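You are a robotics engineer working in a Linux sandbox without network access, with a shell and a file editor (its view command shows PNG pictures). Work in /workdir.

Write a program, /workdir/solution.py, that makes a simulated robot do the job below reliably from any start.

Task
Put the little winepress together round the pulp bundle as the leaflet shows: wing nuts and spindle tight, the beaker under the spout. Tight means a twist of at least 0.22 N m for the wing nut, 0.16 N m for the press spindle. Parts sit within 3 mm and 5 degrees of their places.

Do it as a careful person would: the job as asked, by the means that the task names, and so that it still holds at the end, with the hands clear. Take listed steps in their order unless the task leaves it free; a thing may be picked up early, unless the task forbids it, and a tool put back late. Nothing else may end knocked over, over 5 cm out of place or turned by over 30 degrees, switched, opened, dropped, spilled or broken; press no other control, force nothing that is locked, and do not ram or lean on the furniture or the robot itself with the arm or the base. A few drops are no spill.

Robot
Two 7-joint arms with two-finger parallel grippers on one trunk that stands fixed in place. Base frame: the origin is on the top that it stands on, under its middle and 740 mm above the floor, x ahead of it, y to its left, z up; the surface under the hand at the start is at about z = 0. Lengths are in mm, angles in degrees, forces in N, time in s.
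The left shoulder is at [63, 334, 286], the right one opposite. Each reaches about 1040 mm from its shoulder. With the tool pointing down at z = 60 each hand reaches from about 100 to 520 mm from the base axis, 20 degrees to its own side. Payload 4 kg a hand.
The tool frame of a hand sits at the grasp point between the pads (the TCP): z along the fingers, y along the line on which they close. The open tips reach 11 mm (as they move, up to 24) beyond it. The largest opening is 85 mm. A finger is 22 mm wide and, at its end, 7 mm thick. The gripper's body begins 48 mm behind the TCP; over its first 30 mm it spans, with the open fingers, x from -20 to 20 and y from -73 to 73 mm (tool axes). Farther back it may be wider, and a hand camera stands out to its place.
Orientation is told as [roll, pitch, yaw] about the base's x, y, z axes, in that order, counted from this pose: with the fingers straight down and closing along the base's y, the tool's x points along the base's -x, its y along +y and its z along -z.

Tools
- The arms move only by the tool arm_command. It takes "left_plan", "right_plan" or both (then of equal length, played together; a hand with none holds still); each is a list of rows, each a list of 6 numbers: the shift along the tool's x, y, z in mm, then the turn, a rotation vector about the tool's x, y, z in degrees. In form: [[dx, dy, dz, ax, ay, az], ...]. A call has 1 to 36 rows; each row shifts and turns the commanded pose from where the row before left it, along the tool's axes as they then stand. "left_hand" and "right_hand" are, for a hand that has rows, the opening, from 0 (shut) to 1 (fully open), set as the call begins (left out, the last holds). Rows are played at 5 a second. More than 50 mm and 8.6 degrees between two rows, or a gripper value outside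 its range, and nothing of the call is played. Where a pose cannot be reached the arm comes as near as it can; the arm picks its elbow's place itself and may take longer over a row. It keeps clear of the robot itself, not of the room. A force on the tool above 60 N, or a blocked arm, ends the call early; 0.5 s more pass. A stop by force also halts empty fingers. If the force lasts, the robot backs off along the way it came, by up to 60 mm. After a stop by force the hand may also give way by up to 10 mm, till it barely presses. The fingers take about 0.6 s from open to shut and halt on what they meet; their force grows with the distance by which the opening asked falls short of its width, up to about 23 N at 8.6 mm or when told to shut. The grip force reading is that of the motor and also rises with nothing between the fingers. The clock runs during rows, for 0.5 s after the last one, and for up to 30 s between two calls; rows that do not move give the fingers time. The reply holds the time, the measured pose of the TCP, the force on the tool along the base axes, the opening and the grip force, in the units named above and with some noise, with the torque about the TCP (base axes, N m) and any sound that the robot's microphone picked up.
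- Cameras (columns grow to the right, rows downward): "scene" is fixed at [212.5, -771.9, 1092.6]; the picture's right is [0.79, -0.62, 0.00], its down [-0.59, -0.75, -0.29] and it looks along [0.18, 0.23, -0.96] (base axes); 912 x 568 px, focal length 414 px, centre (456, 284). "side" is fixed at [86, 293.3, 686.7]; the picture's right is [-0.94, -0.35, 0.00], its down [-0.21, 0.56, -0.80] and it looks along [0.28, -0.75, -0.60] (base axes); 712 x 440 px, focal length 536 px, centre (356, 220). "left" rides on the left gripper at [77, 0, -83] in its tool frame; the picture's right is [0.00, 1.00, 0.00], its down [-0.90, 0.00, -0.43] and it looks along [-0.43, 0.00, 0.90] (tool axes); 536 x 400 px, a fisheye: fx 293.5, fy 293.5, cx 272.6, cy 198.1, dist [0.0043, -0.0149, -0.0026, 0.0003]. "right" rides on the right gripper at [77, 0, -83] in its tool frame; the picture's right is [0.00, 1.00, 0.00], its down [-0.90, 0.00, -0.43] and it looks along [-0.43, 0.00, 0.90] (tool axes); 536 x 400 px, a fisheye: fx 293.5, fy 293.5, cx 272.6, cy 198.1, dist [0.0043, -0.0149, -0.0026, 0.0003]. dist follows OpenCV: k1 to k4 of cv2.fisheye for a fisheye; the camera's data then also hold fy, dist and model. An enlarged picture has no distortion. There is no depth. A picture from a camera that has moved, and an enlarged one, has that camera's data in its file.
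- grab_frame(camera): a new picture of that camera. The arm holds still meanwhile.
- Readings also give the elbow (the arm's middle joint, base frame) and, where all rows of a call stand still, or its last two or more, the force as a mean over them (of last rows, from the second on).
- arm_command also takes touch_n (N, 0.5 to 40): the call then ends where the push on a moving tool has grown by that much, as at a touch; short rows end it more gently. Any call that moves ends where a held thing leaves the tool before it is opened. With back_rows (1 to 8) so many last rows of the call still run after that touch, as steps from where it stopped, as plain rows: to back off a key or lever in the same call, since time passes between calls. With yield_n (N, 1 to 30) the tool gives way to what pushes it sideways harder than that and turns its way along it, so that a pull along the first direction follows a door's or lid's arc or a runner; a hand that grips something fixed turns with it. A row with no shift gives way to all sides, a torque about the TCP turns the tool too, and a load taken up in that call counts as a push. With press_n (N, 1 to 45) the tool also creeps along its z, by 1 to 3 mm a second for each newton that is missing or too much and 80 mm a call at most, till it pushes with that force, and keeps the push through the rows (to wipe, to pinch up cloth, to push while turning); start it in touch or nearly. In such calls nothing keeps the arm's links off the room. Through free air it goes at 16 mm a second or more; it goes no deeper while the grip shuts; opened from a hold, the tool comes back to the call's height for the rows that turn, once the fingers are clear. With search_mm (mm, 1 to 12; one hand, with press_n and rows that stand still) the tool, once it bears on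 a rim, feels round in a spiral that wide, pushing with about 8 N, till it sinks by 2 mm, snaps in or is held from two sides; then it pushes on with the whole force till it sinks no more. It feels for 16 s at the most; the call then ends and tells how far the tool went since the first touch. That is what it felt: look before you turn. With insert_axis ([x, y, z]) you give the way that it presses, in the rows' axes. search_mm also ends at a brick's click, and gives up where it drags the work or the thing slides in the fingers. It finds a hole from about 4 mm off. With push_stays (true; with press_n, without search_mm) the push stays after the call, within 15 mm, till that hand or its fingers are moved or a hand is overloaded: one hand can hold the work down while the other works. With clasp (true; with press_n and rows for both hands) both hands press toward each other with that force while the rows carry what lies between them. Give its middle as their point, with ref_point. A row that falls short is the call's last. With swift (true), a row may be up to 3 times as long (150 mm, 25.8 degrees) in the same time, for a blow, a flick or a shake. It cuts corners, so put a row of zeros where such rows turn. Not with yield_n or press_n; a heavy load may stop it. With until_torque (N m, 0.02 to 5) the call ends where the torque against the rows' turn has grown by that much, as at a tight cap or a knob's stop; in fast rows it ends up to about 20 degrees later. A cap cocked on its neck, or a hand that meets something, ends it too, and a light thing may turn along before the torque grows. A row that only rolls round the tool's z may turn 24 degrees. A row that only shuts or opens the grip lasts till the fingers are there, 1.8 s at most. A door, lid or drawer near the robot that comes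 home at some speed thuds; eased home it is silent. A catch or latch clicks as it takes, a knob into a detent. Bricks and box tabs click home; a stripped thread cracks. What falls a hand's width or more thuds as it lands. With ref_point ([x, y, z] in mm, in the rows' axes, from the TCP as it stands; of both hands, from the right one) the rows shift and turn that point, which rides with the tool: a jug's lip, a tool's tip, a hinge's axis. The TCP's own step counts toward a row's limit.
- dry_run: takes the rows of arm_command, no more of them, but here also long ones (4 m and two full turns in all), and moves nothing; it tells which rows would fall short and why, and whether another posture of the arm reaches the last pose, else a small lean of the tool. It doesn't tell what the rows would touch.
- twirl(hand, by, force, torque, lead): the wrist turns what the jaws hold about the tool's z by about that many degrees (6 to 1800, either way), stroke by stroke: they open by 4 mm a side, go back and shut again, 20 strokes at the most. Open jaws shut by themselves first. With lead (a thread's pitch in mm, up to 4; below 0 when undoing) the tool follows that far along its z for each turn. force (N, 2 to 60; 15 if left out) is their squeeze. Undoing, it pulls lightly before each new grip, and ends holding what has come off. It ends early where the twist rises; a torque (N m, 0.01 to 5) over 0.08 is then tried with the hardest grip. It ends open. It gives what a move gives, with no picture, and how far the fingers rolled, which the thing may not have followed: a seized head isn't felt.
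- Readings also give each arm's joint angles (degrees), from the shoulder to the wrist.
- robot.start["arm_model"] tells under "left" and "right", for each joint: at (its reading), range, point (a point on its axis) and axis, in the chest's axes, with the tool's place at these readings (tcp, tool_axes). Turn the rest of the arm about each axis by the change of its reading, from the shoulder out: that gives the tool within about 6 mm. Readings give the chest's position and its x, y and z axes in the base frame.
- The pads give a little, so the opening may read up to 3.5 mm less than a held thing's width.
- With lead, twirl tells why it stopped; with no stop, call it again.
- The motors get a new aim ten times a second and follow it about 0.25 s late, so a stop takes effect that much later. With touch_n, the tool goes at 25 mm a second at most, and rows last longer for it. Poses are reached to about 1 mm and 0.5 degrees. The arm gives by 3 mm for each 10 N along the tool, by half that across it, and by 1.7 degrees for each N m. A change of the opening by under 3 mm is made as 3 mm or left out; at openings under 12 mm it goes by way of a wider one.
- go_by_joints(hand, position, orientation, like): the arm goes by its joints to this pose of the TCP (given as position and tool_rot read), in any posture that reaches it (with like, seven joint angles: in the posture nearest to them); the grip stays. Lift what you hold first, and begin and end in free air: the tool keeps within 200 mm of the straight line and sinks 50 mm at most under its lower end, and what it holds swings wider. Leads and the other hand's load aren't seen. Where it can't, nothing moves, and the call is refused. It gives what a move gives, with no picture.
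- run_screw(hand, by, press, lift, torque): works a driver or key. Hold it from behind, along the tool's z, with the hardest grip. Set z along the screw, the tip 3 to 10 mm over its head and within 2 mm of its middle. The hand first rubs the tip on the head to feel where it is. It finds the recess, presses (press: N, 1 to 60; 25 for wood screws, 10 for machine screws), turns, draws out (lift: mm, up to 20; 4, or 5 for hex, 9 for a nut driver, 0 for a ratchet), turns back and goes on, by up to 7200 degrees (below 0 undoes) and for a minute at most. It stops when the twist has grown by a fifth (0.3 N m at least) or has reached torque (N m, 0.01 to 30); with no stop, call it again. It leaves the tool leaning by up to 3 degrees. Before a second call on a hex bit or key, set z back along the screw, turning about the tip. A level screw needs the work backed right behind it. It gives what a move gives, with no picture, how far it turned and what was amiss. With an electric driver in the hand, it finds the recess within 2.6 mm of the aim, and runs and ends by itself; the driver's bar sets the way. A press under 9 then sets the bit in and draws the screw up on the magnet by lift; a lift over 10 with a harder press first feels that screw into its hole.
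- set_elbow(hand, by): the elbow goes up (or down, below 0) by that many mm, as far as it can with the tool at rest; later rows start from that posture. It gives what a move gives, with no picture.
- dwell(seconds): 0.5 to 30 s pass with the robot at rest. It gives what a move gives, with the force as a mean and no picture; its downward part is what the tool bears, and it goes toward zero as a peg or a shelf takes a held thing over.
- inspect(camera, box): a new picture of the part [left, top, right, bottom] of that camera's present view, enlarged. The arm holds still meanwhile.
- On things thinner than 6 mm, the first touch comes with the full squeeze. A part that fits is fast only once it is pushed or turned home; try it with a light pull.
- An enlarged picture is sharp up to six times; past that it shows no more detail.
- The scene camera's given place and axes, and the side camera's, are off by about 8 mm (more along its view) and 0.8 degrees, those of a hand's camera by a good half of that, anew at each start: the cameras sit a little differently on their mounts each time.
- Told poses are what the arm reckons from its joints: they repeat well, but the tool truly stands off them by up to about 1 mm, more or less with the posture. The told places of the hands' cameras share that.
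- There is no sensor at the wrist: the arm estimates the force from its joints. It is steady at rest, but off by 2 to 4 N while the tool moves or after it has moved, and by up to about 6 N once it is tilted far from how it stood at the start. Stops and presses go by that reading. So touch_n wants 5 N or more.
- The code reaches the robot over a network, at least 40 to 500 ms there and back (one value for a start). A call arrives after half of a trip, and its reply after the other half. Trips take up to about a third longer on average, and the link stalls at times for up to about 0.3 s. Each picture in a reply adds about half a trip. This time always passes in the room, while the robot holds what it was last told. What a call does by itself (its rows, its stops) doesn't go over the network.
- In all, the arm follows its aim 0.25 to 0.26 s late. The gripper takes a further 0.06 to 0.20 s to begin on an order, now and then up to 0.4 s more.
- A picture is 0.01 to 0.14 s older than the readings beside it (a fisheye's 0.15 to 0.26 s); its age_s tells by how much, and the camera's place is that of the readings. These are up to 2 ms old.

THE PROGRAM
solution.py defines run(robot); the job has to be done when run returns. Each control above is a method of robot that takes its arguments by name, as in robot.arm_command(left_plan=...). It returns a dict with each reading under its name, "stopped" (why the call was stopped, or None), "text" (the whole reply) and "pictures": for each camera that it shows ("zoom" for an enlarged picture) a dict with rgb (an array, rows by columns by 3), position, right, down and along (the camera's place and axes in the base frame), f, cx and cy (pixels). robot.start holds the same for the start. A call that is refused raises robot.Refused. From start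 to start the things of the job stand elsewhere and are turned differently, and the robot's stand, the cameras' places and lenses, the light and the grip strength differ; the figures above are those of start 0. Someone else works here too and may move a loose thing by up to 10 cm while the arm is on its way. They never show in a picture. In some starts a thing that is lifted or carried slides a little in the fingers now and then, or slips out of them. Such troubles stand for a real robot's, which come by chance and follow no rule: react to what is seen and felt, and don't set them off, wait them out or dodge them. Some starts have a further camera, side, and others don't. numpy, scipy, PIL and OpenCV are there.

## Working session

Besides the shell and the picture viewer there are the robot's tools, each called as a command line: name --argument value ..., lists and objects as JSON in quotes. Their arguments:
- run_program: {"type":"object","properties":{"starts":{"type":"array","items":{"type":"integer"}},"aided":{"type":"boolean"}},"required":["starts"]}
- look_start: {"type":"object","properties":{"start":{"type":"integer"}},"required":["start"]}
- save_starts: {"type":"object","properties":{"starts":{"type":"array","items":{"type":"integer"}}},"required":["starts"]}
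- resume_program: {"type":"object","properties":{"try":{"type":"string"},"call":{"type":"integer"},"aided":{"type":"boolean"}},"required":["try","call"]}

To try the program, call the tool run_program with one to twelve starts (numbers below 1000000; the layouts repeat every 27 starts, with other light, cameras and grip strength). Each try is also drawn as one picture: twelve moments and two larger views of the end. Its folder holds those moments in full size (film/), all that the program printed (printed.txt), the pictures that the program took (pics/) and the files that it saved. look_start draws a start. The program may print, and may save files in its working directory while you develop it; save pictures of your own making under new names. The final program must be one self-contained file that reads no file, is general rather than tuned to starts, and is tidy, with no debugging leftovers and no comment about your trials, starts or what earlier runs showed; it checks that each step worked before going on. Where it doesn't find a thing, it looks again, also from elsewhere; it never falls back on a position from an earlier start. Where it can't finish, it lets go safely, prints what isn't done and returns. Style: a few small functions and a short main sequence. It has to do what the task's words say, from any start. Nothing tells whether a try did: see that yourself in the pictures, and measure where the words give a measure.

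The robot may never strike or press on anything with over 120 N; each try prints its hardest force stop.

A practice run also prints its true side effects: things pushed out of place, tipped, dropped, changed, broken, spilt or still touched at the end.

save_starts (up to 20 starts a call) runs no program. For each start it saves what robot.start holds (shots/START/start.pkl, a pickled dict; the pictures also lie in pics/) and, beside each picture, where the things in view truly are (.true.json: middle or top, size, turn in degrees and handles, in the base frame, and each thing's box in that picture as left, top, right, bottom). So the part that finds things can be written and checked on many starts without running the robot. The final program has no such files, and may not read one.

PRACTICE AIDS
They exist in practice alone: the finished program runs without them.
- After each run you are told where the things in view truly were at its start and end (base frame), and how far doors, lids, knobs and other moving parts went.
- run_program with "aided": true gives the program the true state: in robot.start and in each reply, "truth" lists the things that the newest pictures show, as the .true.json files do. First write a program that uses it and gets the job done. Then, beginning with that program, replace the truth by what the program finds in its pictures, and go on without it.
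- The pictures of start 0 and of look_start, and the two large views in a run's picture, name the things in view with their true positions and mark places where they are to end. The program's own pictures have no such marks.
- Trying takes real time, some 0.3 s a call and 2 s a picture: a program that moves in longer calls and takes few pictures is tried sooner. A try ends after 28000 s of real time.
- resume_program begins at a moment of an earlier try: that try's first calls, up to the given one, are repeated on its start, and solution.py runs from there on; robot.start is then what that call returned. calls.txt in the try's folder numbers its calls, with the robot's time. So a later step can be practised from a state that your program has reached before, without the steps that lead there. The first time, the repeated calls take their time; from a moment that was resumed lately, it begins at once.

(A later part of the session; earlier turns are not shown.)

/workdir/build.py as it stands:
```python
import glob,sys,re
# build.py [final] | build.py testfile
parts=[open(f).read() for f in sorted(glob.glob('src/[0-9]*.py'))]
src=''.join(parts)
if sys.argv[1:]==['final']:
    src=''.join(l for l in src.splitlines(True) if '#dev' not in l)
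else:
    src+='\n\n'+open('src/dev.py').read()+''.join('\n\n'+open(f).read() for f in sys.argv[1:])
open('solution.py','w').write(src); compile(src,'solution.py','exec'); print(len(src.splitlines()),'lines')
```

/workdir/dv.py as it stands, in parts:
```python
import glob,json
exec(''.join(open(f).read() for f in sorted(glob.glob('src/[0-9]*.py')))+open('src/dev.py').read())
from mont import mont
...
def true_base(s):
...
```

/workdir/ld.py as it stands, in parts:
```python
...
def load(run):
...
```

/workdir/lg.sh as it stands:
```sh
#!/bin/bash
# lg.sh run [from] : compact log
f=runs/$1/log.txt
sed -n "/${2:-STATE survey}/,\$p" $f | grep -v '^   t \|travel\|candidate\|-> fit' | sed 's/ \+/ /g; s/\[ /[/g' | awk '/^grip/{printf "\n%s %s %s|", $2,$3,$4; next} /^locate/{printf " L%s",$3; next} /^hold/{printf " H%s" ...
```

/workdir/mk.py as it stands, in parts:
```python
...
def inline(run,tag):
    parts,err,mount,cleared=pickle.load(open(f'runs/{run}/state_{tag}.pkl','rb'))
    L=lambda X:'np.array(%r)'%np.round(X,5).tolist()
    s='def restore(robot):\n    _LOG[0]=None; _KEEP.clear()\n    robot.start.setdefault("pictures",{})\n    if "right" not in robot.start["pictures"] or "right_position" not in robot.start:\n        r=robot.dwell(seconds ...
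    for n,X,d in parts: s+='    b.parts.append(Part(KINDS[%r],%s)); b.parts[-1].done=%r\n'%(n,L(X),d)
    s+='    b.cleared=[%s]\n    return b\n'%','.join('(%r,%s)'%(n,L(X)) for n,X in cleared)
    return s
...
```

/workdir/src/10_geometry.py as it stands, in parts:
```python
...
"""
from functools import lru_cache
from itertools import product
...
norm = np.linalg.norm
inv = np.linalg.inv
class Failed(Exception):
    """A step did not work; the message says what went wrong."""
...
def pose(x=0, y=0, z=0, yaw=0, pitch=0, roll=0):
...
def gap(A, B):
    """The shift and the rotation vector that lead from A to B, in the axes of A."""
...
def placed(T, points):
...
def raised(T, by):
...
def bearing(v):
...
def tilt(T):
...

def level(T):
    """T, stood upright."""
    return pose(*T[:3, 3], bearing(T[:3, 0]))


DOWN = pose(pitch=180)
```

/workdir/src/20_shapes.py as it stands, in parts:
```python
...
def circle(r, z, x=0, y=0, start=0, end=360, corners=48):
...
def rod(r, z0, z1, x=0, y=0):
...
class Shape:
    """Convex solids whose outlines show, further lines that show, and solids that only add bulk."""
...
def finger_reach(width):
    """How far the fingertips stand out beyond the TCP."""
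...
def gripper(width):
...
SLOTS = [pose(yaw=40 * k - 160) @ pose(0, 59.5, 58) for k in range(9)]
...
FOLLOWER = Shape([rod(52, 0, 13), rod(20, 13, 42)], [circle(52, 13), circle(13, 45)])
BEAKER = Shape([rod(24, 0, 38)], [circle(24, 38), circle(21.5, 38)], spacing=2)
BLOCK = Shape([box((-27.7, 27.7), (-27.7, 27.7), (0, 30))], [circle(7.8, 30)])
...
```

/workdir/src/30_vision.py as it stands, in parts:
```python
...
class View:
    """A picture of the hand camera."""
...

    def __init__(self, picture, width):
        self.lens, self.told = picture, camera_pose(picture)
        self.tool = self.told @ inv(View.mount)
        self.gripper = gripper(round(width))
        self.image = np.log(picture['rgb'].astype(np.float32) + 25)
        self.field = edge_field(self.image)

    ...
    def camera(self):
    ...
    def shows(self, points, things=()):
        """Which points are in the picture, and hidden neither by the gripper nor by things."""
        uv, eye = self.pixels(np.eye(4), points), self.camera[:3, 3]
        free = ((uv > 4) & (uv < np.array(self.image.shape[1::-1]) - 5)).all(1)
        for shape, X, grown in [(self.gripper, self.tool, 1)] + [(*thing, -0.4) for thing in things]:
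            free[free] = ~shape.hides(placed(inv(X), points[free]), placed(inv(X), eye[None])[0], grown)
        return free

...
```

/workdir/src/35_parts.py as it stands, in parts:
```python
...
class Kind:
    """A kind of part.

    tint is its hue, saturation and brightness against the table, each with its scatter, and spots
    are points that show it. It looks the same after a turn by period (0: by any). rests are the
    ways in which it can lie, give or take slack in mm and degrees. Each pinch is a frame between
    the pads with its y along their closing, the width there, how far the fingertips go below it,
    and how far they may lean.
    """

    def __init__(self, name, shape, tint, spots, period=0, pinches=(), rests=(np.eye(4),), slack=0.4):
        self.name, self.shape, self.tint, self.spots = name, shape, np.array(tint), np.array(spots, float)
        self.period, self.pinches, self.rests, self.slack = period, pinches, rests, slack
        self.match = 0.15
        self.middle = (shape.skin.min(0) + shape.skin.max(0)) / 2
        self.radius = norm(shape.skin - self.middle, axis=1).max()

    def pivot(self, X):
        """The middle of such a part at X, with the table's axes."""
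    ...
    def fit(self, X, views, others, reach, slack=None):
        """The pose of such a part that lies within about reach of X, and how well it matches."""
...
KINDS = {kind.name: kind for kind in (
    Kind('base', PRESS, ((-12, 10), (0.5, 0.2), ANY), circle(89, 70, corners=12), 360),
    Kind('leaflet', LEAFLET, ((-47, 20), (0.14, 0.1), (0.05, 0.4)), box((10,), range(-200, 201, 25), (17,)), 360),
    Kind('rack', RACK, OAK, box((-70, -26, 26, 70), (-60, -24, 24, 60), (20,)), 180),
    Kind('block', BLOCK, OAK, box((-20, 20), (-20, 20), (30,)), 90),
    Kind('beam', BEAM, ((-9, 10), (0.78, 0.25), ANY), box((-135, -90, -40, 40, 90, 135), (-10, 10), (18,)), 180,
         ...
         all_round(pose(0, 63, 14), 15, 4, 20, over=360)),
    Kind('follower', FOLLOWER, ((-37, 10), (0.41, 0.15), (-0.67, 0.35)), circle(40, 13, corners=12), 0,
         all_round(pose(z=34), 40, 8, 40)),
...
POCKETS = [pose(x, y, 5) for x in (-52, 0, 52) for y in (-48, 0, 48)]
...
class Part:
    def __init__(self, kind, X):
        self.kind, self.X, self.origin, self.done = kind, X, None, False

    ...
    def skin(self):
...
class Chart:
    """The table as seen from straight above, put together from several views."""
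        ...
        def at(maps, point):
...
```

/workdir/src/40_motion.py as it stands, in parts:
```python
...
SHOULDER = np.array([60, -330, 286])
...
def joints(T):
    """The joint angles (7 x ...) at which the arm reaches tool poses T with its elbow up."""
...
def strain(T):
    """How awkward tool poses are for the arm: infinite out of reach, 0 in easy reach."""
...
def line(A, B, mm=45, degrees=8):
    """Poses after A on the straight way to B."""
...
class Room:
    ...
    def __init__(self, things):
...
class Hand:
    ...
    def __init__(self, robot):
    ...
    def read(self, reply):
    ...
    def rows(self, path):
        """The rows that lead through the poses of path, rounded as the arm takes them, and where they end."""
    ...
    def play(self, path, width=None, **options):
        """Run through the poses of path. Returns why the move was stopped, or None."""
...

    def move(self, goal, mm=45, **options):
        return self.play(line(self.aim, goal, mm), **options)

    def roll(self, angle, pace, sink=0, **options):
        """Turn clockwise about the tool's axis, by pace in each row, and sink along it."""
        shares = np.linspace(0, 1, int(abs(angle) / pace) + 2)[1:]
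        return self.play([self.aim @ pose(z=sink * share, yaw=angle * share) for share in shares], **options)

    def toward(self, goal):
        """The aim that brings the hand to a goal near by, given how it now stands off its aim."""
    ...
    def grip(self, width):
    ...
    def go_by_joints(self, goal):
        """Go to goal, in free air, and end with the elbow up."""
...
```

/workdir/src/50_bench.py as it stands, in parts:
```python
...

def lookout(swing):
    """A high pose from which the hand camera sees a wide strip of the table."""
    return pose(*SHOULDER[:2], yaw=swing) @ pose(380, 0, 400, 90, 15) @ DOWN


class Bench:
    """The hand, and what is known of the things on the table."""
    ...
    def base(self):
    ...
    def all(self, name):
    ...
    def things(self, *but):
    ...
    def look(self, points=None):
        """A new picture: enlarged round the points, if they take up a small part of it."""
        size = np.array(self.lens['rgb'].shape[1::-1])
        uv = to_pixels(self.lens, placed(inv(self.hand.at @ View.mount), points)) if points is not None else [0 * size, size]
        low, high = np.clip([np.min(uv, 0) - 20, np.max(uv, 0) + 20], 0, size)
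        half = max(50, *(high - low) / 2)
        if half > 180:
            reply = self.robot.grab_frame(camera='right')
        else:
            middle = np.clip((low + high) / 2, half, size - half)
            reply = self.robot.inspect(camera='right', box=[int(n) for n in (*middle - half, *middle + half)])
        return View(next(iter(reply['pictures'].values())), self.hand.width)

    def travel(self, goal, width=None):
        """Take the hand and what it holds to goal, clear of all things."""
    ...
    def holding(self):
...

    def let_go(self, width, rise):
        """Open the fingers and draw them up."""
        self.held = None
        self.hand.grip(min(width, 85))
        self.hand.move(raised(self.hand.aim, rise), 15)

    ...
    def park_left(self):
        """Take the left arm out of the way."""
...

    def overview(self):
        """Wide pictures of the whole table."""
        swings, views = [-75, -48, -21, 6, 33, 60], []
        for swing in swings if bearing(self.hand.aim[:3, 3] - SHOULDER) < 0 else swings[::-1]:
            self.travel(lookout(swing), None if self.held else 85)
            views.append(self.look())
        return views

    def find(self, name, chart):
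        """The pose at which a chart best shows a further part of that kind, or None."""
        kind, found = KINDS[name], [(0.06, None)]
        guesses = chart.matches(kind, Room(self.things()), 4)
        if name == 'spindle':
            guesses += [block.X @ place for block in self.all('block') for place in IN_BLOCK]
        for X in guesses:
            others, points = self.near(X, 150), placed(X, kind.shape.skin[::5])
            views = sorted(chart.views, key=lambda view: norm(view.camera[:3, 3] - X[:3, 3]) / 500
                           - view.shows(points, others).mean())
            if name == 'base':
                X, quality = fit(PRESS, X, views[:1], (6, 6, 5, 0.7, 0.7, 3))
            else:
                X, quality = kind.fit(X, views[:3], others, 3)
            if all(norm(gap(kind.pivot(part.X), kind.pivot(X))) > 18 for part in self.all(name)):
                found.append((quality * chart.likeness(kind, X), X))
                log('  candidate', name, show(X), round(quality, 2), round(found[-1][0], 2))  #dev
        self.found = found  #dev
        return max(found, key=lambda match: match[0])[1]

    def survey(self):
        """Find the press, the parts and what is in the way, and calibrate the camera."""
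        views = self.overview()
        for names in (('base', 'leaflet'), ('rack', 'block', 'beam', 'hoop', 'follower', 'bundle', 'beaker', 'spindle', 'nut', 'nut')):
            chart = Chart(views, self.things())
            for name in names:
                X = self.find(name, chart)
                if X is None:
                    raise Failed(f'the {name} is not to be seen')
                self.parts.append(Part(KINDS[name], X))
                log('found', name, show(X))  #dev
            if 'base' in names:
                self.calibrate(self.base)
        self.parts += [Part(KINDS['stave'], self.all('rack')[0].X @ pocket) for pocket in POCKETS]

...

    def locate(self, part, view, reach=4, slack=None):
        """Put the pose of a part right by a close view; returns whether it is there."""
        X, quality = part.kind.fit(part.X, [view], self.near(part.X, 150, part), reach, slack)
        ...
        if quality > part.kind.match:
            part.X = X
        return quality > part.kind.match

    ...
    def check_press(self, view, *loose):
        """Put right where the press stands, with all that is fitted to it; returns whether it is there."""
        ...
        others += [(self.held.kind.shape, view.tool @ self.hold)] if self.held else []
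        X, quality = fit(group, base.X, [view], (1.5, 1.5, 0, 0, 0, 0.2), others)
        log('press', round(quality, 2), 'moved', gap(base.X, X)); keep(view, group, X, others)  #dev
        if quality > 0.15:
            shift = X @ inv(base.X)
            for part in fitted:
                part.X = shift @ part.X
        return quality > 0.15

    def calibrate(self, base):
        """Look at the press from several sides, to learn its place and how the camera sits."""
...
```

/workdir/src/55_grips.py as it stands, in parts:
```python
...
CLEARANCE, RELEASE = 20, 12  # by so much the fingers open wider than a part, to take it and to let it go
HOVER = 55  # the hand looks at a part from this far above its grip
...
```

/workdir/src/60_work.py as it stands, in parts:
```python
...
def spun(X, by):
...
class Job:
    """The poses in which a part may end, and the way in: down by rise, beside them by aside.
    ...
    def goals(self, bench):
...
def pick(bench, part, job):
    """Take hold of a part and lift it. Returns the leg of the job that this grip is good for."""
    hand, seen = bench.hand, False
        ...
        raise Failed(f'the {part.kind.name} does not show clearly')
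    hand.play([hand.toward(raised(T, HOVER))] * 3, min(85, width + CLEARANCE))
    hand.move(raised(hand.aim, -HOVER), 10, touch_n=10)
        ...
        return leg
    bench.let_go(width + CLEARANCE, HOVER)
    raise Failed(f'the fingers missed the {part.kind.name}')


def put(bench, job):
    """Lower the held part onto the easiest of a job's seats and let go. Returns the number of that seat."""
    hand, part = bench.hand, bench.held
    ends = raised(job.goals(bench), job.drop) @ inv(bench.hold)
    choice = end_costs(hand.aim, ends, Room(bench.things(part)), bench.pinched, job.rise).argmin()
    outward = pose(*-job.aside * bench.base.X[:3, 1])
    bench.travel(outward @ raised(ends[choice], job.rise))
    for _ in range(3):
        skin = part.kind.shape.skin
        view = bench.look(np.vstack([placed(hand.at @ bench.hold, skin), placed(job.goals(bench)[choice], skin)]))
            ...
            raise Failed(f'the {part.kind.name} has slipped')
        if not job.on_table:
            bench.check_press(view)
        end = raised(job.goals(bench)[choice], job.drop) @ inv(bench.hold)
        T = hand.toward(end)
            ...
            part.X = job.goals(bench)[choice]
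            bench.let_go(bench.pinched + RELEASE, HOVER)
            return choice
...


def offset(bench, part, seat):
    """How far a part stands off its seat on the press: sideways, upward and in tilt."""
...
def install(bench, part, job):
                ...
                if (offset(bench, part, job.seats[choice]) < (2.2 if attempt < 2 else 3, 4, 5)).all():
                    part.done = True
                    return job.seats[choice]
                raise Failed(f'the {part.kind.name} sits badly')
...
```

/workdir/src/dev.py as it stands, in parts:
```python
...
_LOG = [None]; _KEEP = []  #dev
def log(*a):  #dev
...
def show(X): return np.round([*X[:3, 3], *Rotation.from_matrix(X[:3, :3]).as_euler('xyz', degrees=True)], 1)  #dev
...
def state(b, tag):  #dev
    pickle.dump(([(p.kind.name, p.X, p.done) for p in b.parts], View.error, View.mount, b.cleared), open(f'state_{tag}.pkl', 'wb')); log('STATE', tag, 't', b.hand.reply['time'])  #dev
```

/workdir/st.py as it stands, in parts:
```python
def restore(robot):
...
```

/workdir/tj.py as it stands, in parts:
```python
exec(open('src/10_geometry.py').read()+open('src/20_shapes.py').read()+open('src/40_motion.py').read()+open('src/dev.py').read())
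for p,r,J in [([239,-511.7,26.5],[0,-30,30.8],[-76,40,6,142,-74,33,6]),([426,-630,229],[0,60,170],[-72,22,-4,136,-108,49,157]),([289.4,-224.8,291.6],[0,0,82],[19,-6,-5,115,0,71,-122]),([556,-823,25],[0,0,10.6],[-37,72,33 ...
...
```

View /workdir/my/m.png

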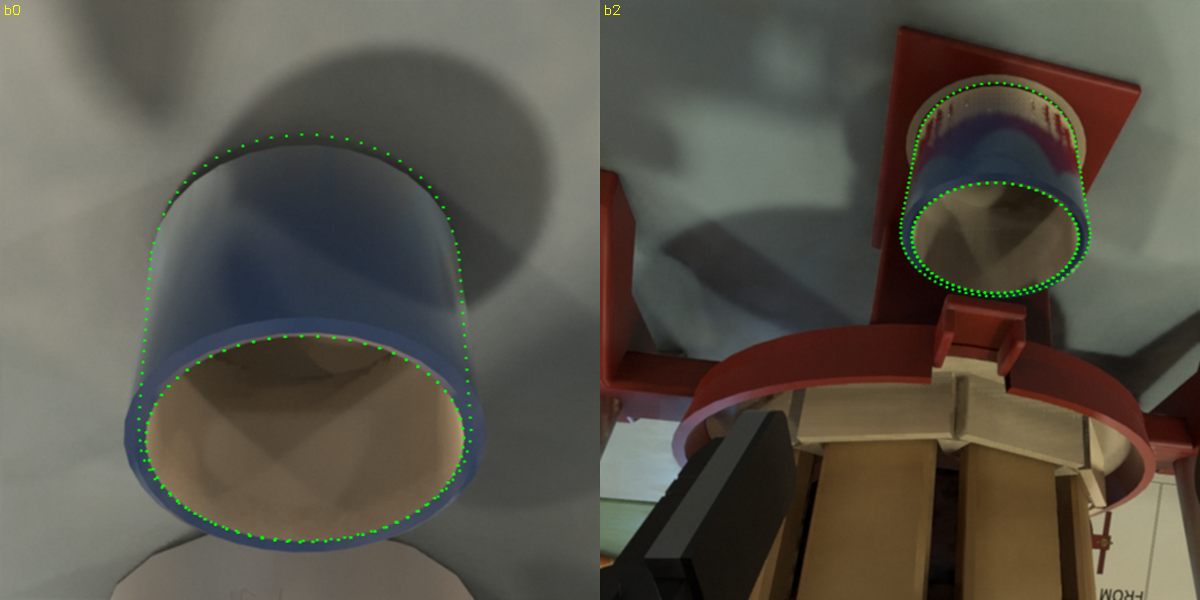

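```bash
cd /workdir && grep -A8 'locate beaker 0.45' runs/022_start27/log.txt | grep -o ' w [0-9.]*' | tr '\n' ' '; python3 - <<'E'
p='src/20_shapes.py'; s=open(p).read()
s=s.replace("BEAKER = Shape([rod(24, 0, 38)], [circle(24, 38), circle(21.5, 38)], spacing=2)",
"BEAKER = Shape([np.vstack([rod(22.2, 0, 1), rod(24.8, 37, 38)])], [circle(24.8, 38), circle(22, 38)], spacing=2)")
open(p,'w').write(s)

p='src/35_parts.py'; s=open(p).read()
s=s.replace("def __init__(self, name, shape, tint, spots, period=0,","def __init__(self, name, shape, match, tint, spots, period=0,")
s=s.replace("        self.match = 0.15\n","")
s=s.replace("self.period, self.pinches, self.rests, self.slack = period, pinches, rests, slack","self.match, self.period, self.pinches, self.rests, self.slack = match, period, pinches, rests, slack")
s=s.replace('''    tint is its hue, saturation and brightness against the table, each with its scatter, and spots
    are points that show it.''','''    In a close view its edges match at least as well as match. tint is its hue, saturation and
    brightness against the table, each with its scatter, and spots are points that show it.
   ''')
for n,v in (('PRESS',.2),('LEAFLET',.2),('RACK',.2),('BLOCK',.2),('BEAM',.35),('HOOP',.35),('FOLLOWER',.33),('BUNDLE',.18),('STAVE',.33),('BEAKER',.26),('SPINDLE',.22),('NUT',.25)):
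    s=s.replace(f"Kind('{n.lower() if n!='PRESS' else 'base'}', {n},",f"Kind('{n.lower() if n!='PRESS' else 'base'}', {n}, {v},")
open(p,'w').write(s)

p='src/30_vision.py'; s=open(p).read()
s=s.replace('''    def __init__(self, picture, width):''','''    def __init__(self, picture, width, load=()):''')
s=s.replace('''        self.gripper = gripper(round(width))
''','''        self.riders = [(gripper(round(width)), self.tool, 1)] + [(shape, self.tool @ X, 3) for shape, X in load]
''')
s=s.replace("in [(self.gripper, self.tool, 1)] + [(*thing, -0.4)","in self.riders + [(*thing, -0.4)")
open(p,'w').write(s)

p='src/40_motion.py'; s=open(p).read()
s=s.replace('''    def roll(self, angle, pace, sink=0, **options):
        """Turn clockwise about the tool's axis, by pace in each row, and sink along it."""
        shares = np.linspace(0, 1, int(abs(angle) / pace) + 2)[1:]
''','''    def roll(self, angle, pace, sink=0, wait=0, **options):
        """After wait rows, turn clockwise about the tool's axis by pace in each row, and sink along it."""
        shares = [0] * wait + [*np.linspace(0, 1, int(abs(angle) / pace) + 2)[1:]]
''')
open(p,'w').write(s)

p='src/50_bench.py'; s=open(p).read()
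s=s.replace('''        return View(next(iter(reply['pictures'].values())), self.hand.width)''','''        load = [(self.held.kind.shape, self.hold)] if self.held and points is None else []
        return View(next(iter(reply['pictures'].values())), self.hand.width, load)''')
s=s.replace('''def lookout(swing):
    """A high pose from which the hand camera sees a wide strip of the table."""
    return pose(*SHOULDER[:2], yaw=swing) @ pose(380, 0, 400, 90, 15) @ DOWN
''','''def lookouts(again):
    """High poses from which the hand camera sees the whole table; other ones for a second look."""
    stand = pose(350, 0, 340, 0, 20) if again else pose(380, 0, 400, 90, 15)
    return [pose(*SHOULDER[:2], yaw=swing) @ stand @ DOWN for swing in range(-88 if again else -75, 76, 27)]
''')
a=s.index('    def overview('); b=s.index('    def find(')
s=s[:a]+'''    def overview(self, again=False):
        """Wide pictures of the whole table."""
        views = []
        for T in lookouts(again)[::1 if bearing(self.hand.aim[:3, 3] - SHOULDER) < 0 else -1]:
            self.travel(T, None if self.held else 85)
            views.append(self.look())
        return views

'''+s[b:]
a=s.index('    def survey('); b=s.index('    def locate(')
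s=s[:a]+'''    def discover(self, names, views):
        """Find a further part of each of those kinds; what the views do not show is looked for from elsewhere."""
        chart = Chart(views, self.things())
        for name in names:
            X = self.find(name, chart)
            if X is None:
                X = self.find(name, Chart(self.overview(again=True), self.things()))
            if X is None:
                raise Failed(f'the {name} is not to be seen')
            log('found', name, show(X))  #dev
            yield X

    def survey(self):
        """Find the press, the parts and what is in the way, and calibrate the camera."""
        self.park_left()
        self.hand.go_by_joints(lookouts(False)[1])
        views = self.overview()
        for names in (('base', 'leaflet'),
                      ('rack', 'block', 'beam', 'hoop', 'follower', 'bundle', 'beaker', 'spindle', 'nut', 'nut')):
            for name, X in zip(names, self.discover(names, views)):
                self.parts.append(Part(KINDS[name], X))
            if 'base' in names:
                self.calibrate(self.base)
        self.parts += [Part(KINDS['stave'], self.all('rack')[0].X @ pocket) for pocket in POCKETS]

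    def search(self, part):
        """Find a part that is not where it was thought to be. What is fitted to the base goes with it."""
        log('SEARCH', part.kind.name)  #dev
        views, known = self.overview(), self.parts
        group = [other for other in known if other is part or part is self.base and other.done]
        self.parts = [other for other in known if other not in group and other is not self.held]
        try:
            shift = next(self.discover([part.kind.name], views)) @ inv(part.X)
        finally:
            self.parts = known
        for other in group:
            other.X = shift @ other.X

'''+s[b:]
s=s.replace('''        X, quality = fit(group, base.X, [view], (1.5, 1.5, 0, 0, 0, 0.2), others)
''','''        X, quality = fit(group, base.X, [view], (1.5, 1.5, 0, 0, 0, 0.3), others)
        if quality < 0.3:
            X, quality = max((X, quality), fit(group, base.X, [view], (6, 6, 0, 0, 0, 2), others),
                             key=lambda match: match[1])
''')
s=s.replace('''        if quality > 0.15:
            shift''','''        if quality > base.kind.match:
            shift''').replace("        return quality > 0.15\n","        return quality > base.kind.match\n")
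s=s.replace('''    def let_go(self, width, rise):
        """Open the fingers and draw them up."""
        self.held = None
        self.hand.grip(min(width, 85))
        self.hand.move(raised(self.hand.aim, rise), 15)''','''    def let_go(self, width):
        """Open the fingers to that width and draw them up."""
        self.held = None
        self.hand.grip(min(width, 85))
        self.hand.move(raised(self.hand.aim, HOVER), 20)''')
open(p,'w').write(s)

p='src/60_work.py'; s=open(p).read()
s=s.replace("bench.let_go(width + CLEARANCE, HOVER)","bench.let_go(width + CLEARANCE)").replace("bench.let_go(bench.pinched + RELEASE, HOVER)","bench.let_go(bench.pinched + RELEASE)")
s=s.replace('''    hand, part = bench.hand, bench.held
    ends =''','''    hand, part = bench.hand, bench.held
    if not bench.holding():
        raise Failed(f'the {part.kind.name} has slipped out')
    ends =''')
s=s.replace('''    bench.travel(outward @ raised(ends[choice], job.rise))
''','''    bench.travel(outward @ raised(ends[choice], job.rise))
    part.X = job.goals(bench)[choice]
''')
s=s.replace('''        if not job.on_table:
            bench.check_press(view)
''','''        if not (job.on_table or bench.check_press(view)):
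            bench.search(bench.base)
            raise Failed('the press does not show where it stood')
''')
a=s.index('def offset(')
s=s[:a]+'''def sits(bench, part, seat, within, reach=2):
    """Whether a part is seen upright on its seat on the press, no more than within to the side."""
    bench.hand.grip(85)
    view = bench.look(np.vstack([part.skin, placed(bench.base.X, circle(70, 70))]))
    if not bench.locate(part, view, reach, 1.5):
        return False
    bench.check_press(view, part)
    shift = (part.kind.pivot(part.X) - part.kind.pivot(bench.base.X @ seat))[:3, 3]
    log('offset', part.kind.name, shift, round(tilt(part.X), 1))  #dev
    return norm(shift[:2]) < within and abs(shift[2]) < 4 and tilt(part.X) < 5


def install(bench, part, job):
    """Bring a part to one of the seats of a job and see that it sits there."""
    trouble, misfits = None, 0
    for _ in range(8):
        try:
            if not bench.held:
                leg = pick(bench, part, job)
            choice = put(bench, leg)
            if leg is job:
                if sits(bench, part, job.seats[choice], 3 if misfits else 2.2):
                    part.done = True
                    return
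                misfits += 1
                raise Failed(f'the {part.kind.name} sits badly')
        except Failed as error:
            log('TROUBLE', error)  #dev
            trouble = error
            if bench.held and not bench.holding():
                bench.let_go(bench.hand.width)
    raise trouble


def fit_all(bench, name, seats, every, rise, **way):
    """Put each part of a kind on a seat of its own, turned by any multiple of every."""
    for part in sorted(bench.all(name), key=lambda part: norm(part.X[:2, 3] - SHOULDER[:2])):
        taken = [inv(bench.base.X) @ other.X for other in bench.all(name) if other.done]
        free = [seat for seat in seats if all(norm((seat - X)[:2, 3]) > 15 for X in taken)]
        install(bench, part, Job(np.concatenate([spun(seat, every) for seat in free]), rise, **way))
        state(bench, name + str(len(taken)))  #dev


# ---------------------------------------------------------------- tightening

TIGHT = 0.4  # N m; more than is asked, since the twist is read only roughly


def straddle(bench, part, tips, hub, wide):
    """Bring the open fingers down beside the hub of a nut or the spindle, their tips at that height."""
    def over_hub():
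        X = pose(*part.X[:2, 3], tips + finger_reach(hub), bearing(part.X[:3, 0]))
        return min(spun(X, 180) @ DOWN, key=lambda T: norm(gap(first, T)))

    hand = bench.hand
    X = pose(*part.X[:2, 3], tips + finger_reach(hub), bearing(part.X[:3, 0]))
    first = min(spun(X, 180) @ DOWN, key=lambda T: abs(joints(T)[6] - 15))
    bench.travel(raised(first, HOVER), 85)
    if not bench.locate(part, bench.look(part.skin), 3, 1):
        raise Failed(f'the {part.kind.name} does not show on the press')
    T = over_hub()
    hand.play(line(hand.aim, hand.toward(raised(T, HOVER))) .tolist() and [*line(hand.aim, hand.toward(raised(T, HOVER)))] + [hand.toward(raised(T, HOVER))] * 2, wide)
    if hand.move(raised(hand.aim, -HOVER), 10, touch_n=10) and hand.at[2, 3] > T[2, 3] + 3:
        bench.let_go(wide)
        raise Failed(f'the fingers do not get round the {part.kind.name}')


def screw_down(hand, hub, wide, pitch, travel):
    """Turn what is between the fingers, half a turn at a time. Returns whether it has come tight."""
    idle, height = [hand.twist], hand.aim[2, 3]
    for stroke in range(22):
        if abs(hand.grip(0) - hub) > 5:
            return False
        turn, nearly = joints(hand.aim)[6] + 90, (stroke + 2.5) * pitch / 2 > travel
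        stopped = hand.roll(turn, 7 if nearly else 12, pitch * turn / 360, until_torque=0.35)
        log('stroke', stroke, round(turn), hand.twist, bool(stopped))  #dev
        for _ in range(14 if stopped else 0):
            hand.roll(3.5, 2)
            log('prove', round(hand.twist - np.median(idle), 2), hand.width)  #dev
            if hand.twist - np.median(idle) > TIGHT:
                return True
        back = 180 if joints(hand.aim)[6] < -30 else 0
        hand.roll(-back, 18, hand.aim[2, 3] - height, wait=3, width=wide)
        idle.append(hand.twist)
    return False


def tighten(bench, name, tips, hub, pitch, travel):
    """Screw each part of a kind down by travel, until it is tight, and see that it has gone down."""
    for part in bench.all(name):
        wide, seat = 2 * part.kind.shape.skin[:, 0].max() + 14, inv(bench.base.X) @ part.X
        seat = pose(*seat[:2, 3], part.seat[2, 3] - travel)
        for _ in range(3):
            straddle(bench, part, tips, hub, wide)
            tight = screw_down(bench.hand, hub, wide, pitch, travel)
            part.X = pose(*(bench.base.X @ seat)[:3, 3], bearing(bench.hand.at[:3, 0]) + 25 * tight)
            bench.let_go(wide)
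            if sits(bench, part, seat, 4, reach=4) and tight:
                break
        else:
            raise Failed(f'the {name} does not come tight')
        state(bench, 'tight' + name + str(bench.all(name).index(part)))  #dev


# ---------------------------------------------------------------- the job

def withdraw(bench):
    """Put back what the hand still holds, and take the hand clear."""
    hand, part = bench.hand, bench.held
    try:
        if part:
            put(bench, Job([part.origin], 50, drop=3, on_table=True))
        bench.travel(min(lookouts(False), key=lambda T: norm(gap(hand.aim, T))), 85)
    except Failed:
        if bench.held:
            hand.move(raised(hand.aim, 20 - hand.aim[2, 3]), 20, touch_n=6)
        bench.let_go(85)


STEPS = (
    ('finding the parts', Bench.survey),
    ('bundle', partial(fit_all, name='bundle', seats=[pose(z=78.5)], every=15, rise=50)),
    ('staves', partial(fit_all, name='stave', seats=SLOTS, every=180, rise=105)),
    ('hoop', partial(fit_all, name='hoop', seats=[pose(z=136)], every=15, rise=38, drop=6.5)),
    ('follower', partial(fit_all, name='follower', seats=[pose(z=114)], every=15, rise=60)),
    ('crossbeam', partial(fit_all, name='beam', seats=[pose(z=172)], every=180, rise=45)),
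    ('wing nuts', partial(fit_all, name='nut', seats=[pose(x, 0, 197.5) for x in (-125, 125)], every=15, rise=30)),
    ('tightening the wing nuts', partial(tighten, name='nut', tips=193, hub=18.5, pitch=1.25, travel=7.5)),
    ('spindle', partial(fit_all, name='spindle', seats=[pose(z=169)], every=15, rise=45)),
    ('tightening the spindle', partial(tighten, name='spindle', tips=203, hub=21, pitch=1.75, travel=10.5)),
    ('beaker', partial(fit_all, name='beaker', seats=[pose(0, -116, 4)], every=15, rise=70, aside=28)),
)


def run(robot):
    _LOG[0] = None; _KEEP.clear()  #dev
    bench = Bench(robot)
    for number, (_, action) in enumerate(STEPS):
        try:
            action(bench)
            if number == 0: state(bench, 'survey')  #dev
        except (Failed, robot.Refused) as error:
            log('GAVE UP', error)  #dev
            print(f'Stopped: {error}. Not done:', ', '.join(name for name, _ in STEPS[number:]))
            break
    else:
        print('The winepress is together.')
    withdraw(bench)
'''
a=s.index("    hand.play(line(hand.aim, hand.toward(raised(T, HOVER))) .tolist()"); b=s.index("\n",a)
s=s[:a]+"    hand.move(hand.toward(raised(T, HOVER)), wait=2, width=wide)"+s[b:]
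s=s.replace("    hand.play([hand.toward(raised(T, HOVER))] * 3, min(85, width + CLEARANCE))","    hand.move(hand.toward(raised(T, HOVER)), wait=2, width=min(85, width + CLEARANCE))")
s=s.replace("                    part.done = True\n","                    part.done, part.seat = True, job.seats[choice]\n")
open(p,'w').write(s)

p='src/40_motion.py'; s=open(p).read()
s=s.replace('''    def move(self, goal, mm=45, **options):
        return self.play(line(self.aim, goal, mm), **options)''','''    def move(self, goal, mm=45, wait=0, **options):
        """Go straight to goal, by mm in each row, and stay for wait rows."""
        return self.play([*line(self.aim, goal, mm), *[goal] * wait], **options)''')
open(p,'w').write(s)
p='src/10_geometry.py'; s=open(p).read()
s=s.replace("import lru_cache","import lru_cache, partial")
a=s.index("def level("); b=s.index("DOWN =")
s=s[:a]+s[b:]
open(p,'w').write(s)
p='src/35_parts.py'; s=open(p).read()
s=s.replace("        self.kind, self.X, self.origin, self.done = kind, X, None, False","        self.kind, self.X = kind, X\n        self.origin, self.seat, self.done = None, None, False")
open(p,'w').write(s)
s=open('src/dev.py').read()
s=s.replace("(p.kind.name, p.X, p.done) for p","(p.kind.name, p.X, p.done, p.origin, p.seat) for p")
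open('src/dev.py','w').write(s)
s=open('mk.py').read()
s=s.replace("for n,X,d in parts: s+='    b.parts.append(Part(KINDS[%r],%s)); b.parts[-1].done=%r\\n'%(n,L(X),d)","for n,X,d,o,se in parts: s+='    p=Part(KINDS[%r],%s); b.parts.append(p); p.done=%r; p.origin=%s; p.seat=%s\\n'%(n,L(X),d,None if o is None else L(o),None if se is None else L(se))")
open('mk.py','w').write(s)
E
grep -n 'level(' src/*.py; python3 build.py; python3 - <<'E'
exec(open('/workdir/dv.py').read())
for again in (0,1): print([round(float(strain(T)),2) for T in lookouts(again)], [joints(T).round()[[3,5,6]].tolist() for T in lookouts(again)][:1])
for s in range(27):
    B=true_base(s); print(s,[round(float(max(strain(B@pose(x,0,z,a)@DOWN) for z in (217,272) for a in [bearing((B@pose(x))[:3,3]-SHOULDER)-bearing(B[:3,0])+180+d for d in (-90,90)])),1) for x in (-125,0,125)],end=' ')
E
```

```text
 w 68.0  w 68.0  w 47.9  w 47.9  w 47.9 1247 lines
[0.0, 0.0, 0.0, 0.0, 0.0, 0.0] [[80.0, 93.0, -102.0]]
[inf, inf, inf, inf, inf, inf, inf] [[79.0, 101.0, -180.0]]
0 [0.0, 0.0, 0.0] 1 [0.0, 0.0, 0.0] 2 [0.0, 0.0, 0.0] 3 [0.1, 0.0, 0.0] 4 [0.0, 0.0, 0.0] 5 [0.0, 0.0, 0.0] 6 [0.0, 0.0, 0.0] 7 [0.0, 0.0, 0.0] 8 [0.0, 0.0, 0.0] 9 [0.0, 0.0, 0.0] 10 [0.0, 0.0, 0.0] 11 [0.0, 0.0, 0.0] 12 [0.0, 0.0, 0.0] 13 [0.0, 0.0, 0.0] 14 [0.0, 0.0, 0.0] 15 [0.0, 0.0, 0.0] 16 [0.0, 0.0, 0.0] 17 [0.0, 0.0, 0.0] 18 [0.0, 0.0, 0.0] 19 [0.0, 0.0, 0.0] 20 [0.0, 0.0, 0.0] 21 [0.0, 0.0, 0.0] 22 [0.0, 0.0, 0.0] 23 [0.0, 0.0, 0.0] 24 [0.0, 0.0, 0.0] 25 [0.0, 0.0, 0.0] 26 [0.0, 0.0, 0.0] 
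```

```bash
cd /workdir && sed -i 's/stand = pose(350, 0, 340, 0, 20) if again/stand = pose(400, 0, 350, 270, 15) if again/' src/50_bench.py && python3 - <<'E'
exec(open('/workdir/dv.py').read())
for again in (0,1): print([round(float(strain(T)),2) for T in lookouts(again)], [joints(T).round()[[3,5,6]].tolist() for T in lookouts(again)][:1])
parts,e,m,c=pickle.load(open('runs/020_start28/state_nut0.pkl','rb'))
B=parts[0][1]
pickle.dump(([(n,X,d,X if d else None,(inv(B)@X if n!='nut' else pose(*(inv(B)@X)[:2,3],197.5)) if d else None) for n,X,d in parts],e,m,c),open('runs/020_start28/state_n0.pkl','wb'))
E
python3 mk.py 020_start28 n0; cat > x3.py <<'E'
def run(robot):
    b=restore(robot); h=b.hand
    other=[p for p in b.all('nut') if not p.done][0]; b.parts.remove(other)
    STEPS[7][1](b)
    STEPS[8][1](b)
    STEPS[9][1](b)
    STEPS[10][1](b)
    withdraw(b)
    views=b.overview(True)
    log(show(b.find('nut',Chart(views,b.things()))))
E
python3 build.py st.py x3.py
```

```text
[0.0, 0.0, 0.0, 0.0, 0.0, 0.0] [[80.0, 93.0, -102.0]]
[0.0, 0.0, 0.0, 0.0, 0.0, 0.0, 0.0] [[85.0, 85.0, 103.0]]
1290 lines
```

resume_program --try "020_start28" --call 304

```text
start 28: the program crashed; ended at 1035 s after 170 calls; force stops 0; side effects: jp spindle is still touched; picture: runs/023_start28/film.png
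truly, at the start (base frame, mm): winepress base middle [377.0, -517.0, 101.0], turned -89.0 degrees; oak stave middle [228.0, -166.0, 52.0], turned -107.0 degrees; oak stave middle [213.0, -216.0, 52.0], turned -107.0 degrees; oak stave middle [198.0, -265.0, 52.0], turned -107.0 degrees; oak stave middle [274.0, -179.0, 52.0], turned -107.0 degrees; oak stave middle [259.0, -229.0, 52.0], turned -107.0 degrees; oak stave middle [244.0, -279.0, 52.0], turned -107.0 degrees; oak stave middle [320.0, -193.0, 52.0], turned -107.0 degrees; oak stave middle [305.0, -243.0, 52.0], turned -107.0 degrees; oak stave middle [290.0, -293.0, 52.0], turned -107.0 degrees; tied pulp bundle middle [345.0, -763.0, 34.0], turned -99.0 degrees; steel hoop middle [435.0, -245.0, 10.0], turned -90.0 degrees; wooden follower middle [80.0, -817.0, 22.0], turned -103.0 degrees; crossbeam middle [652.0, -713.0, 9.0], turned 141.0 degrees; juice beaker middle [133.0, -447.0, 19.0], turned -38.0 degrees; wing nut middle [192.0, -591.0, 10.0], turned -36.0 degrees
truly, at the end (base frame, mm): winepress base middle [377.0, -517.0, 101.0], turned -89.0 degrees; oak stave middle [450.0, -555.0, 105.0], turned 51.0 degrees; oak stave middle [373.0, -466.0, 105.0], turned -149.0 degrees; oak stave middle [464.0, -516.0, 105.0], turned 91.0 degrees; oak stave middle [415.0, -575.0, 105.0], turned -169.0 degrees; oak stave middle [347.0, -497.0, 105.0], turned -109.0 degrees; oak stave middle [374.0, -569.0, 105.0], turned 151.0 degrees; oak stave middle [414.0, -458.0, 105.0], turned 171.0 degrees; oak stave middle [450.0, -478.0, 105.0], turned -49.0 degrees; oak stave middle [348.0, -538.0, 105.0], turned 111.0 degrees; tied pulp bundle middle [404.0, -518.0, 106.0], turned -71.0 degrees;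 steel hoop middle [405.0, -517.0, 146.0], turned -135.0 degrees; wooden follower middle [405.0, -517.0, 136.0], turned -34.0 degrees; crossbeam middle [404.0, -518.0, 181.0], turned 91.0 degrees; juice beaker middle [133.0, -447.0, 19.0], turned -38.0 degrees; wing nut middle [192.0, -591.0, 10.0], turned -36.0 degrees
Traceback (most recent call last):
  File "solution.py", line 1285, in run
    STEPS[8][1](b)
    ~~~~~~~~~~~^^^
  File "solution.py", line 1121, in fit_all
    install(bench, part, Job(np.concatenate([spun(seat, every) for seat in free]), rise, **way))
    ~~~~~~~^^^^^^^^^^^^^^^^^^^^^^^^^^^^^^^^^^^^^^^^^^^^^^^^^^^^^^^^^^^^^^^^^^^^^^^^^^^^^^^^^^^^^
  File "solution.py", line 1113, in install
    raise trouble
  File "solution.py", line 1101, in install
    choice = put(bench, leg)
  File "solution.py", line 1079, in put
    raise Failed(f'the {part.kind.name} does not go into its place')
<run_path>.Failed: the spindle does not go into its place
```

```bash
cd /workdir; ./lg.sh 023_start28 . | sed 's/stroke/s/g; s/False//g; s/prove/p/g' | cut -c1-1500; tail -6 runs/023_start28/log.txt | cut -c1-150
```

```text
 L0.46 <s 0 147 0.08 > <s 1 180 0.09 > <s 2 180 0.09 > <s 3 180 0.04 > <s 4 180 0.13 > <s 5 180 0.01 > <s 6 180 0.02 > <s 7 180 0.02 > <s 8 180 0.07 > <s 9 180 0.04 > <s 10 180 0.05 > <s 11 180 0.06 > <s 12 180 -0.08 True> <p 0.29 18.0> <p 0.41 18.0> L0.43 P0.47 off [1. -1.2 1.8] 0.9 <STATE tightnut0 t 821.7>
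spindle direct 2.74| L0.26
spindle direct 2.57| H0.35 [-2.9 0.3 7.7 0.5 16.4 -0. ] P0.36 put 12.8 H0.33 [0.2 -0.2 -0.3 -0.3 -0.1 -0.2] P0.38 put 13.1 H0.34 [-0.2 0.3 0.4 0.1 0.4 0.1] P0.37 put 12.7 <TROUBLE the spindle does not go into its place> H0.34 [0.5 -0.3 -0.7 -0.1 -0.4 -0.1] P0.38 put 13.5 H0.36 [0.2 -0.2 -0.3 -0.1 -0.2 -0.1] P0.37 put 13.9 H0.35 [-0.1 0. 0. -0. 0. -0. ] P0.37 put 13.3 <TROUBLE the spindle does not go into its place> H0.34 [0.2 -0. -0.3 0. 0.1 0. ] P0.38 put 13.8 H0.33 [0.1 -0.2 -0.4 0.3 -1.3 0.2] P0.38 put 14.2 H0.31 [0.2 0.2 -0.5 0.2 -2.2 0.2] P0.37 put 14.9 <TROUBLE the spindle does not go into its place> H0.29 [0.4 -0. -0.4 0.1 0.5 0.1] P0.39 put 15.1 H0.28 [0.3 -0.3 -0.6 0.1 -1.1 -0. ] P0.39 put 15.8 H0.35 [-0.8 0.3 0.5 0.5 -5.4 0.3] P0.4 put 15.1 <TROUBLE the spindle does not go into its place> H0.33 [0.1 -0.3 -0.1 0.1 -0.5 0.1] P0.37 put 15.2 H0.34 [0.1 0.1 -0.2 0. -0.3 0. ] P0.36 put 15.2 H0.33 [-0. -0.1 0.1 -0.3 -0.1 -0.3] P0.37 put 15.0 <TROUBLE the spindle does not go into its place> H0.32 [0.1 0.2 -0.2 0. -0.9 0. ] P0.37 put 15.4 H0.31 [-0. -0.1 0.1 -0.2 -0.3 -0.1] P0.37 put 15.0 H0.31 [0. 0.1 -0. 0.4 0.2 0.3] P0.36 put 15.2 <TROUBLE the spindle does not go into its place> H0.31 [0.4 -0.4 -0.5 -0.4 0.5 -0.2] P0.36 put 15.9 H0.31 [0.1 -0. -0.2 -0.4 -0. -0.2] P0.37 put 15.9 H0.31 [-0.1 0.3 0.1 0.8 -1.2 0.5] P0.37 put 15.8 <TROUBLE the spindle does not go into its place> H0.31 [-0. 0. 0. 0.5 -0.1 0.3] P0.39 put 15.8 H0.29 [0.3 -0.1 -0.3 0. 0.4 0. ] P0.38 put 16.1 H0.32
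     -> fit052
   t 1030.9 1  [ 400.6 -502.1  282.4    3.1   43.2  107.3] err [-0.8 -0.   0.1  0.3  0.1 -0.5] F [-1.1, -1.7, -2.5] Tz 0.37 w 55.9 J [-115, -20, -102,
   t 1033.5 5 {'touch_n': 8} [ 400.9 -502.9  254.2    3.1   43.2  107.3] err [ 14.6   0.8 -15.2   0.3   0.1  -0.5] F [-0.2, -0.7, 0.6] Tz 0.16 w 55.9 
put spindle short by [ 10.9   0.5 -11.3  -0.1  -0.1  -0.2] 15.7
   t 1035.1 3  [ 400.4 -502.9  282.8    3.    43.1  107.3] err [-0.1  0.4  0.3  0.4  0.  -0.5] F [0.0, -0.3, -2.6] Tz 0.22 w 55.9 J [-115, -20, -102, 
TROUBLE the spindle does not go into its place
```

```bash
cd /workdir; R=runs/023_start28; sed -n '/STATE tightnut0/,$p' $R/log.txt | head -24 | cut -c1-210 | sed 's/ \+/ /g'; python3 mont.py my/m.png 3 560 $R/fit004.jpg $R/fit005.jpg $R/fit006.jpg $R/fit007.jpg $R/fit027.jpg $R/fit051.jpg
```

```text
STATE tightnut0 t 821.7
grip spindle direct 2.74 [ 189. -784.3 22.6 -1.1 -45. 22.9] 54.5
 travel [ 189. -784.3 77.6 -1.1 -45. 22.9] cost 21 21 top 272.0
 t 829.6 21 {'right_hand': 1.0} [ 190.2 -785.6 77.5 -1.2 -45. 23.4] err [-0.3 -1.7 0.5 -0.2 -0. -0.3] F [-1.0, -0.3, -1.8] Tz 0.06 w 85.2 J [-124, 66, -52, 85, 6, 60, -72] 
locate spindle 0.26 [ 250. -760.5 13.1 92.1 -0.1 -69.1] moved [ 0.9 5.5 -0.5 3.1 -1.3 -0.6]
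 -> fit004
grip spindle direct 2.57 [ 189.4 -783.7 24.8 -0.2 -45. 21.1] 54.5
 t 832.1 3 {'right_hand': 0.8764705882352941} [ 189.2 -783.5 79.7 -0.1 -45. 20.8] err [-0.2 -1.4 0.4 -0.1 -0. -0.1] F [-0.9, -1.7, -2.0] Tz 0.09 w 74.4 J [-125, 66, -52, 86, 5, 59, -73] 
 t 835.5 6 {'touch_n': 10} [ 189.9 -783.7 24.7 -0.1 -45. 20.8] err [-0.6 -1.8 0.8 -0.1 -0. -0.1] F [-1.0, -0.8, 0.7] Tz 0.07 w 74.4 J [-124, 71, -49, 86, 7, 55, -71] 
 t 837.6 1 {'right_hand': 0.0} [ 189.7 -783.8 25.2 -0.2 -45. 20.9] err [-0.8 -1.8 0.3 -0.1 -0. -0.2] F [-1.4, -0.9, 0.7] Tz 0.08 w 55.9 J [-124, 71, -49, 86, 7, 55, -71] 
 t 840.1 7 [ 189.3 -784.4 75.5 -0.2 -44.9 20.9] err [-0.5 -2.3 -0.3 -0.1 0.1 -0.2] F [-1.6, -0.5, -3.7] Tz -0.02 w 55.9 J [-125, 66, -52, 86, 5, 59, -73] 
 travel [ 399.5 -503. 278.2 -0.4 47.1 105.4] cost 25 25 top 290.0
 t 847.0 25 [ 398. -503. 277.7 -0.5 47.1 105.9] err [-0.6 1.4 0.1 0.5 -0. -0.3] F [-1.2, 0.1, -1.6] Tz 0.37 w 55.9 J [-142, -9, -142, 126, 57, 50, -115] 
hold spindle 0.35 moved [-2.9 0.3 7.7 0.5 16.4 -0. ]
 -> fit005
press 0.36 moved [ 0.4 0.8 0. -0. 0. 0.1]
 -> fit006
 t 850.2 3 [ 402.1 -505.1 288.9 -0.1 30.8 105.3] err [-0.5 0.5 0.5 0.4 0.1 -0.2] F [-0.5, -1.7, -2.2] Tz 0.24 w 55.9 J [-151, -5, -140, 114, 31, 51, -81] 
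 t 852.9 6 {'touch_n': 8} [ 401.8 -505.6 256.8 -0.1 30.8 105.3] err [ 9. 0.9 -14.7 0.4 0.1 -0.2] F [-0.3, -0.5, 1.3] Tz 0.15 w 55.9 J [-151, -8, -137, 118, 31, 44, -83] stopped in row 5 (right 
put spindle short by [ 7. -0.4 -10.7 0.1 0.1 0.2] 12.8
 t 854.5 3 [ 401.8 -504.8 289.7 -0.2 30.8 105.3] err [-0.4 0.7 -0.5 0.5 0.1 -0.2] F [-0.3, -0.8, -3.2] Tz 0.09 w 55.9 J [-148, -5, -136, 114, 31, 51, -81] 
hold spindle 0.33 moved [ 0.2 -0.2 -0.3 -0.3 -0.1 -0.2]
 -> fit007
press 0.38 moved [-0.2 -0.2 0. -0. -0. 0.1]
```

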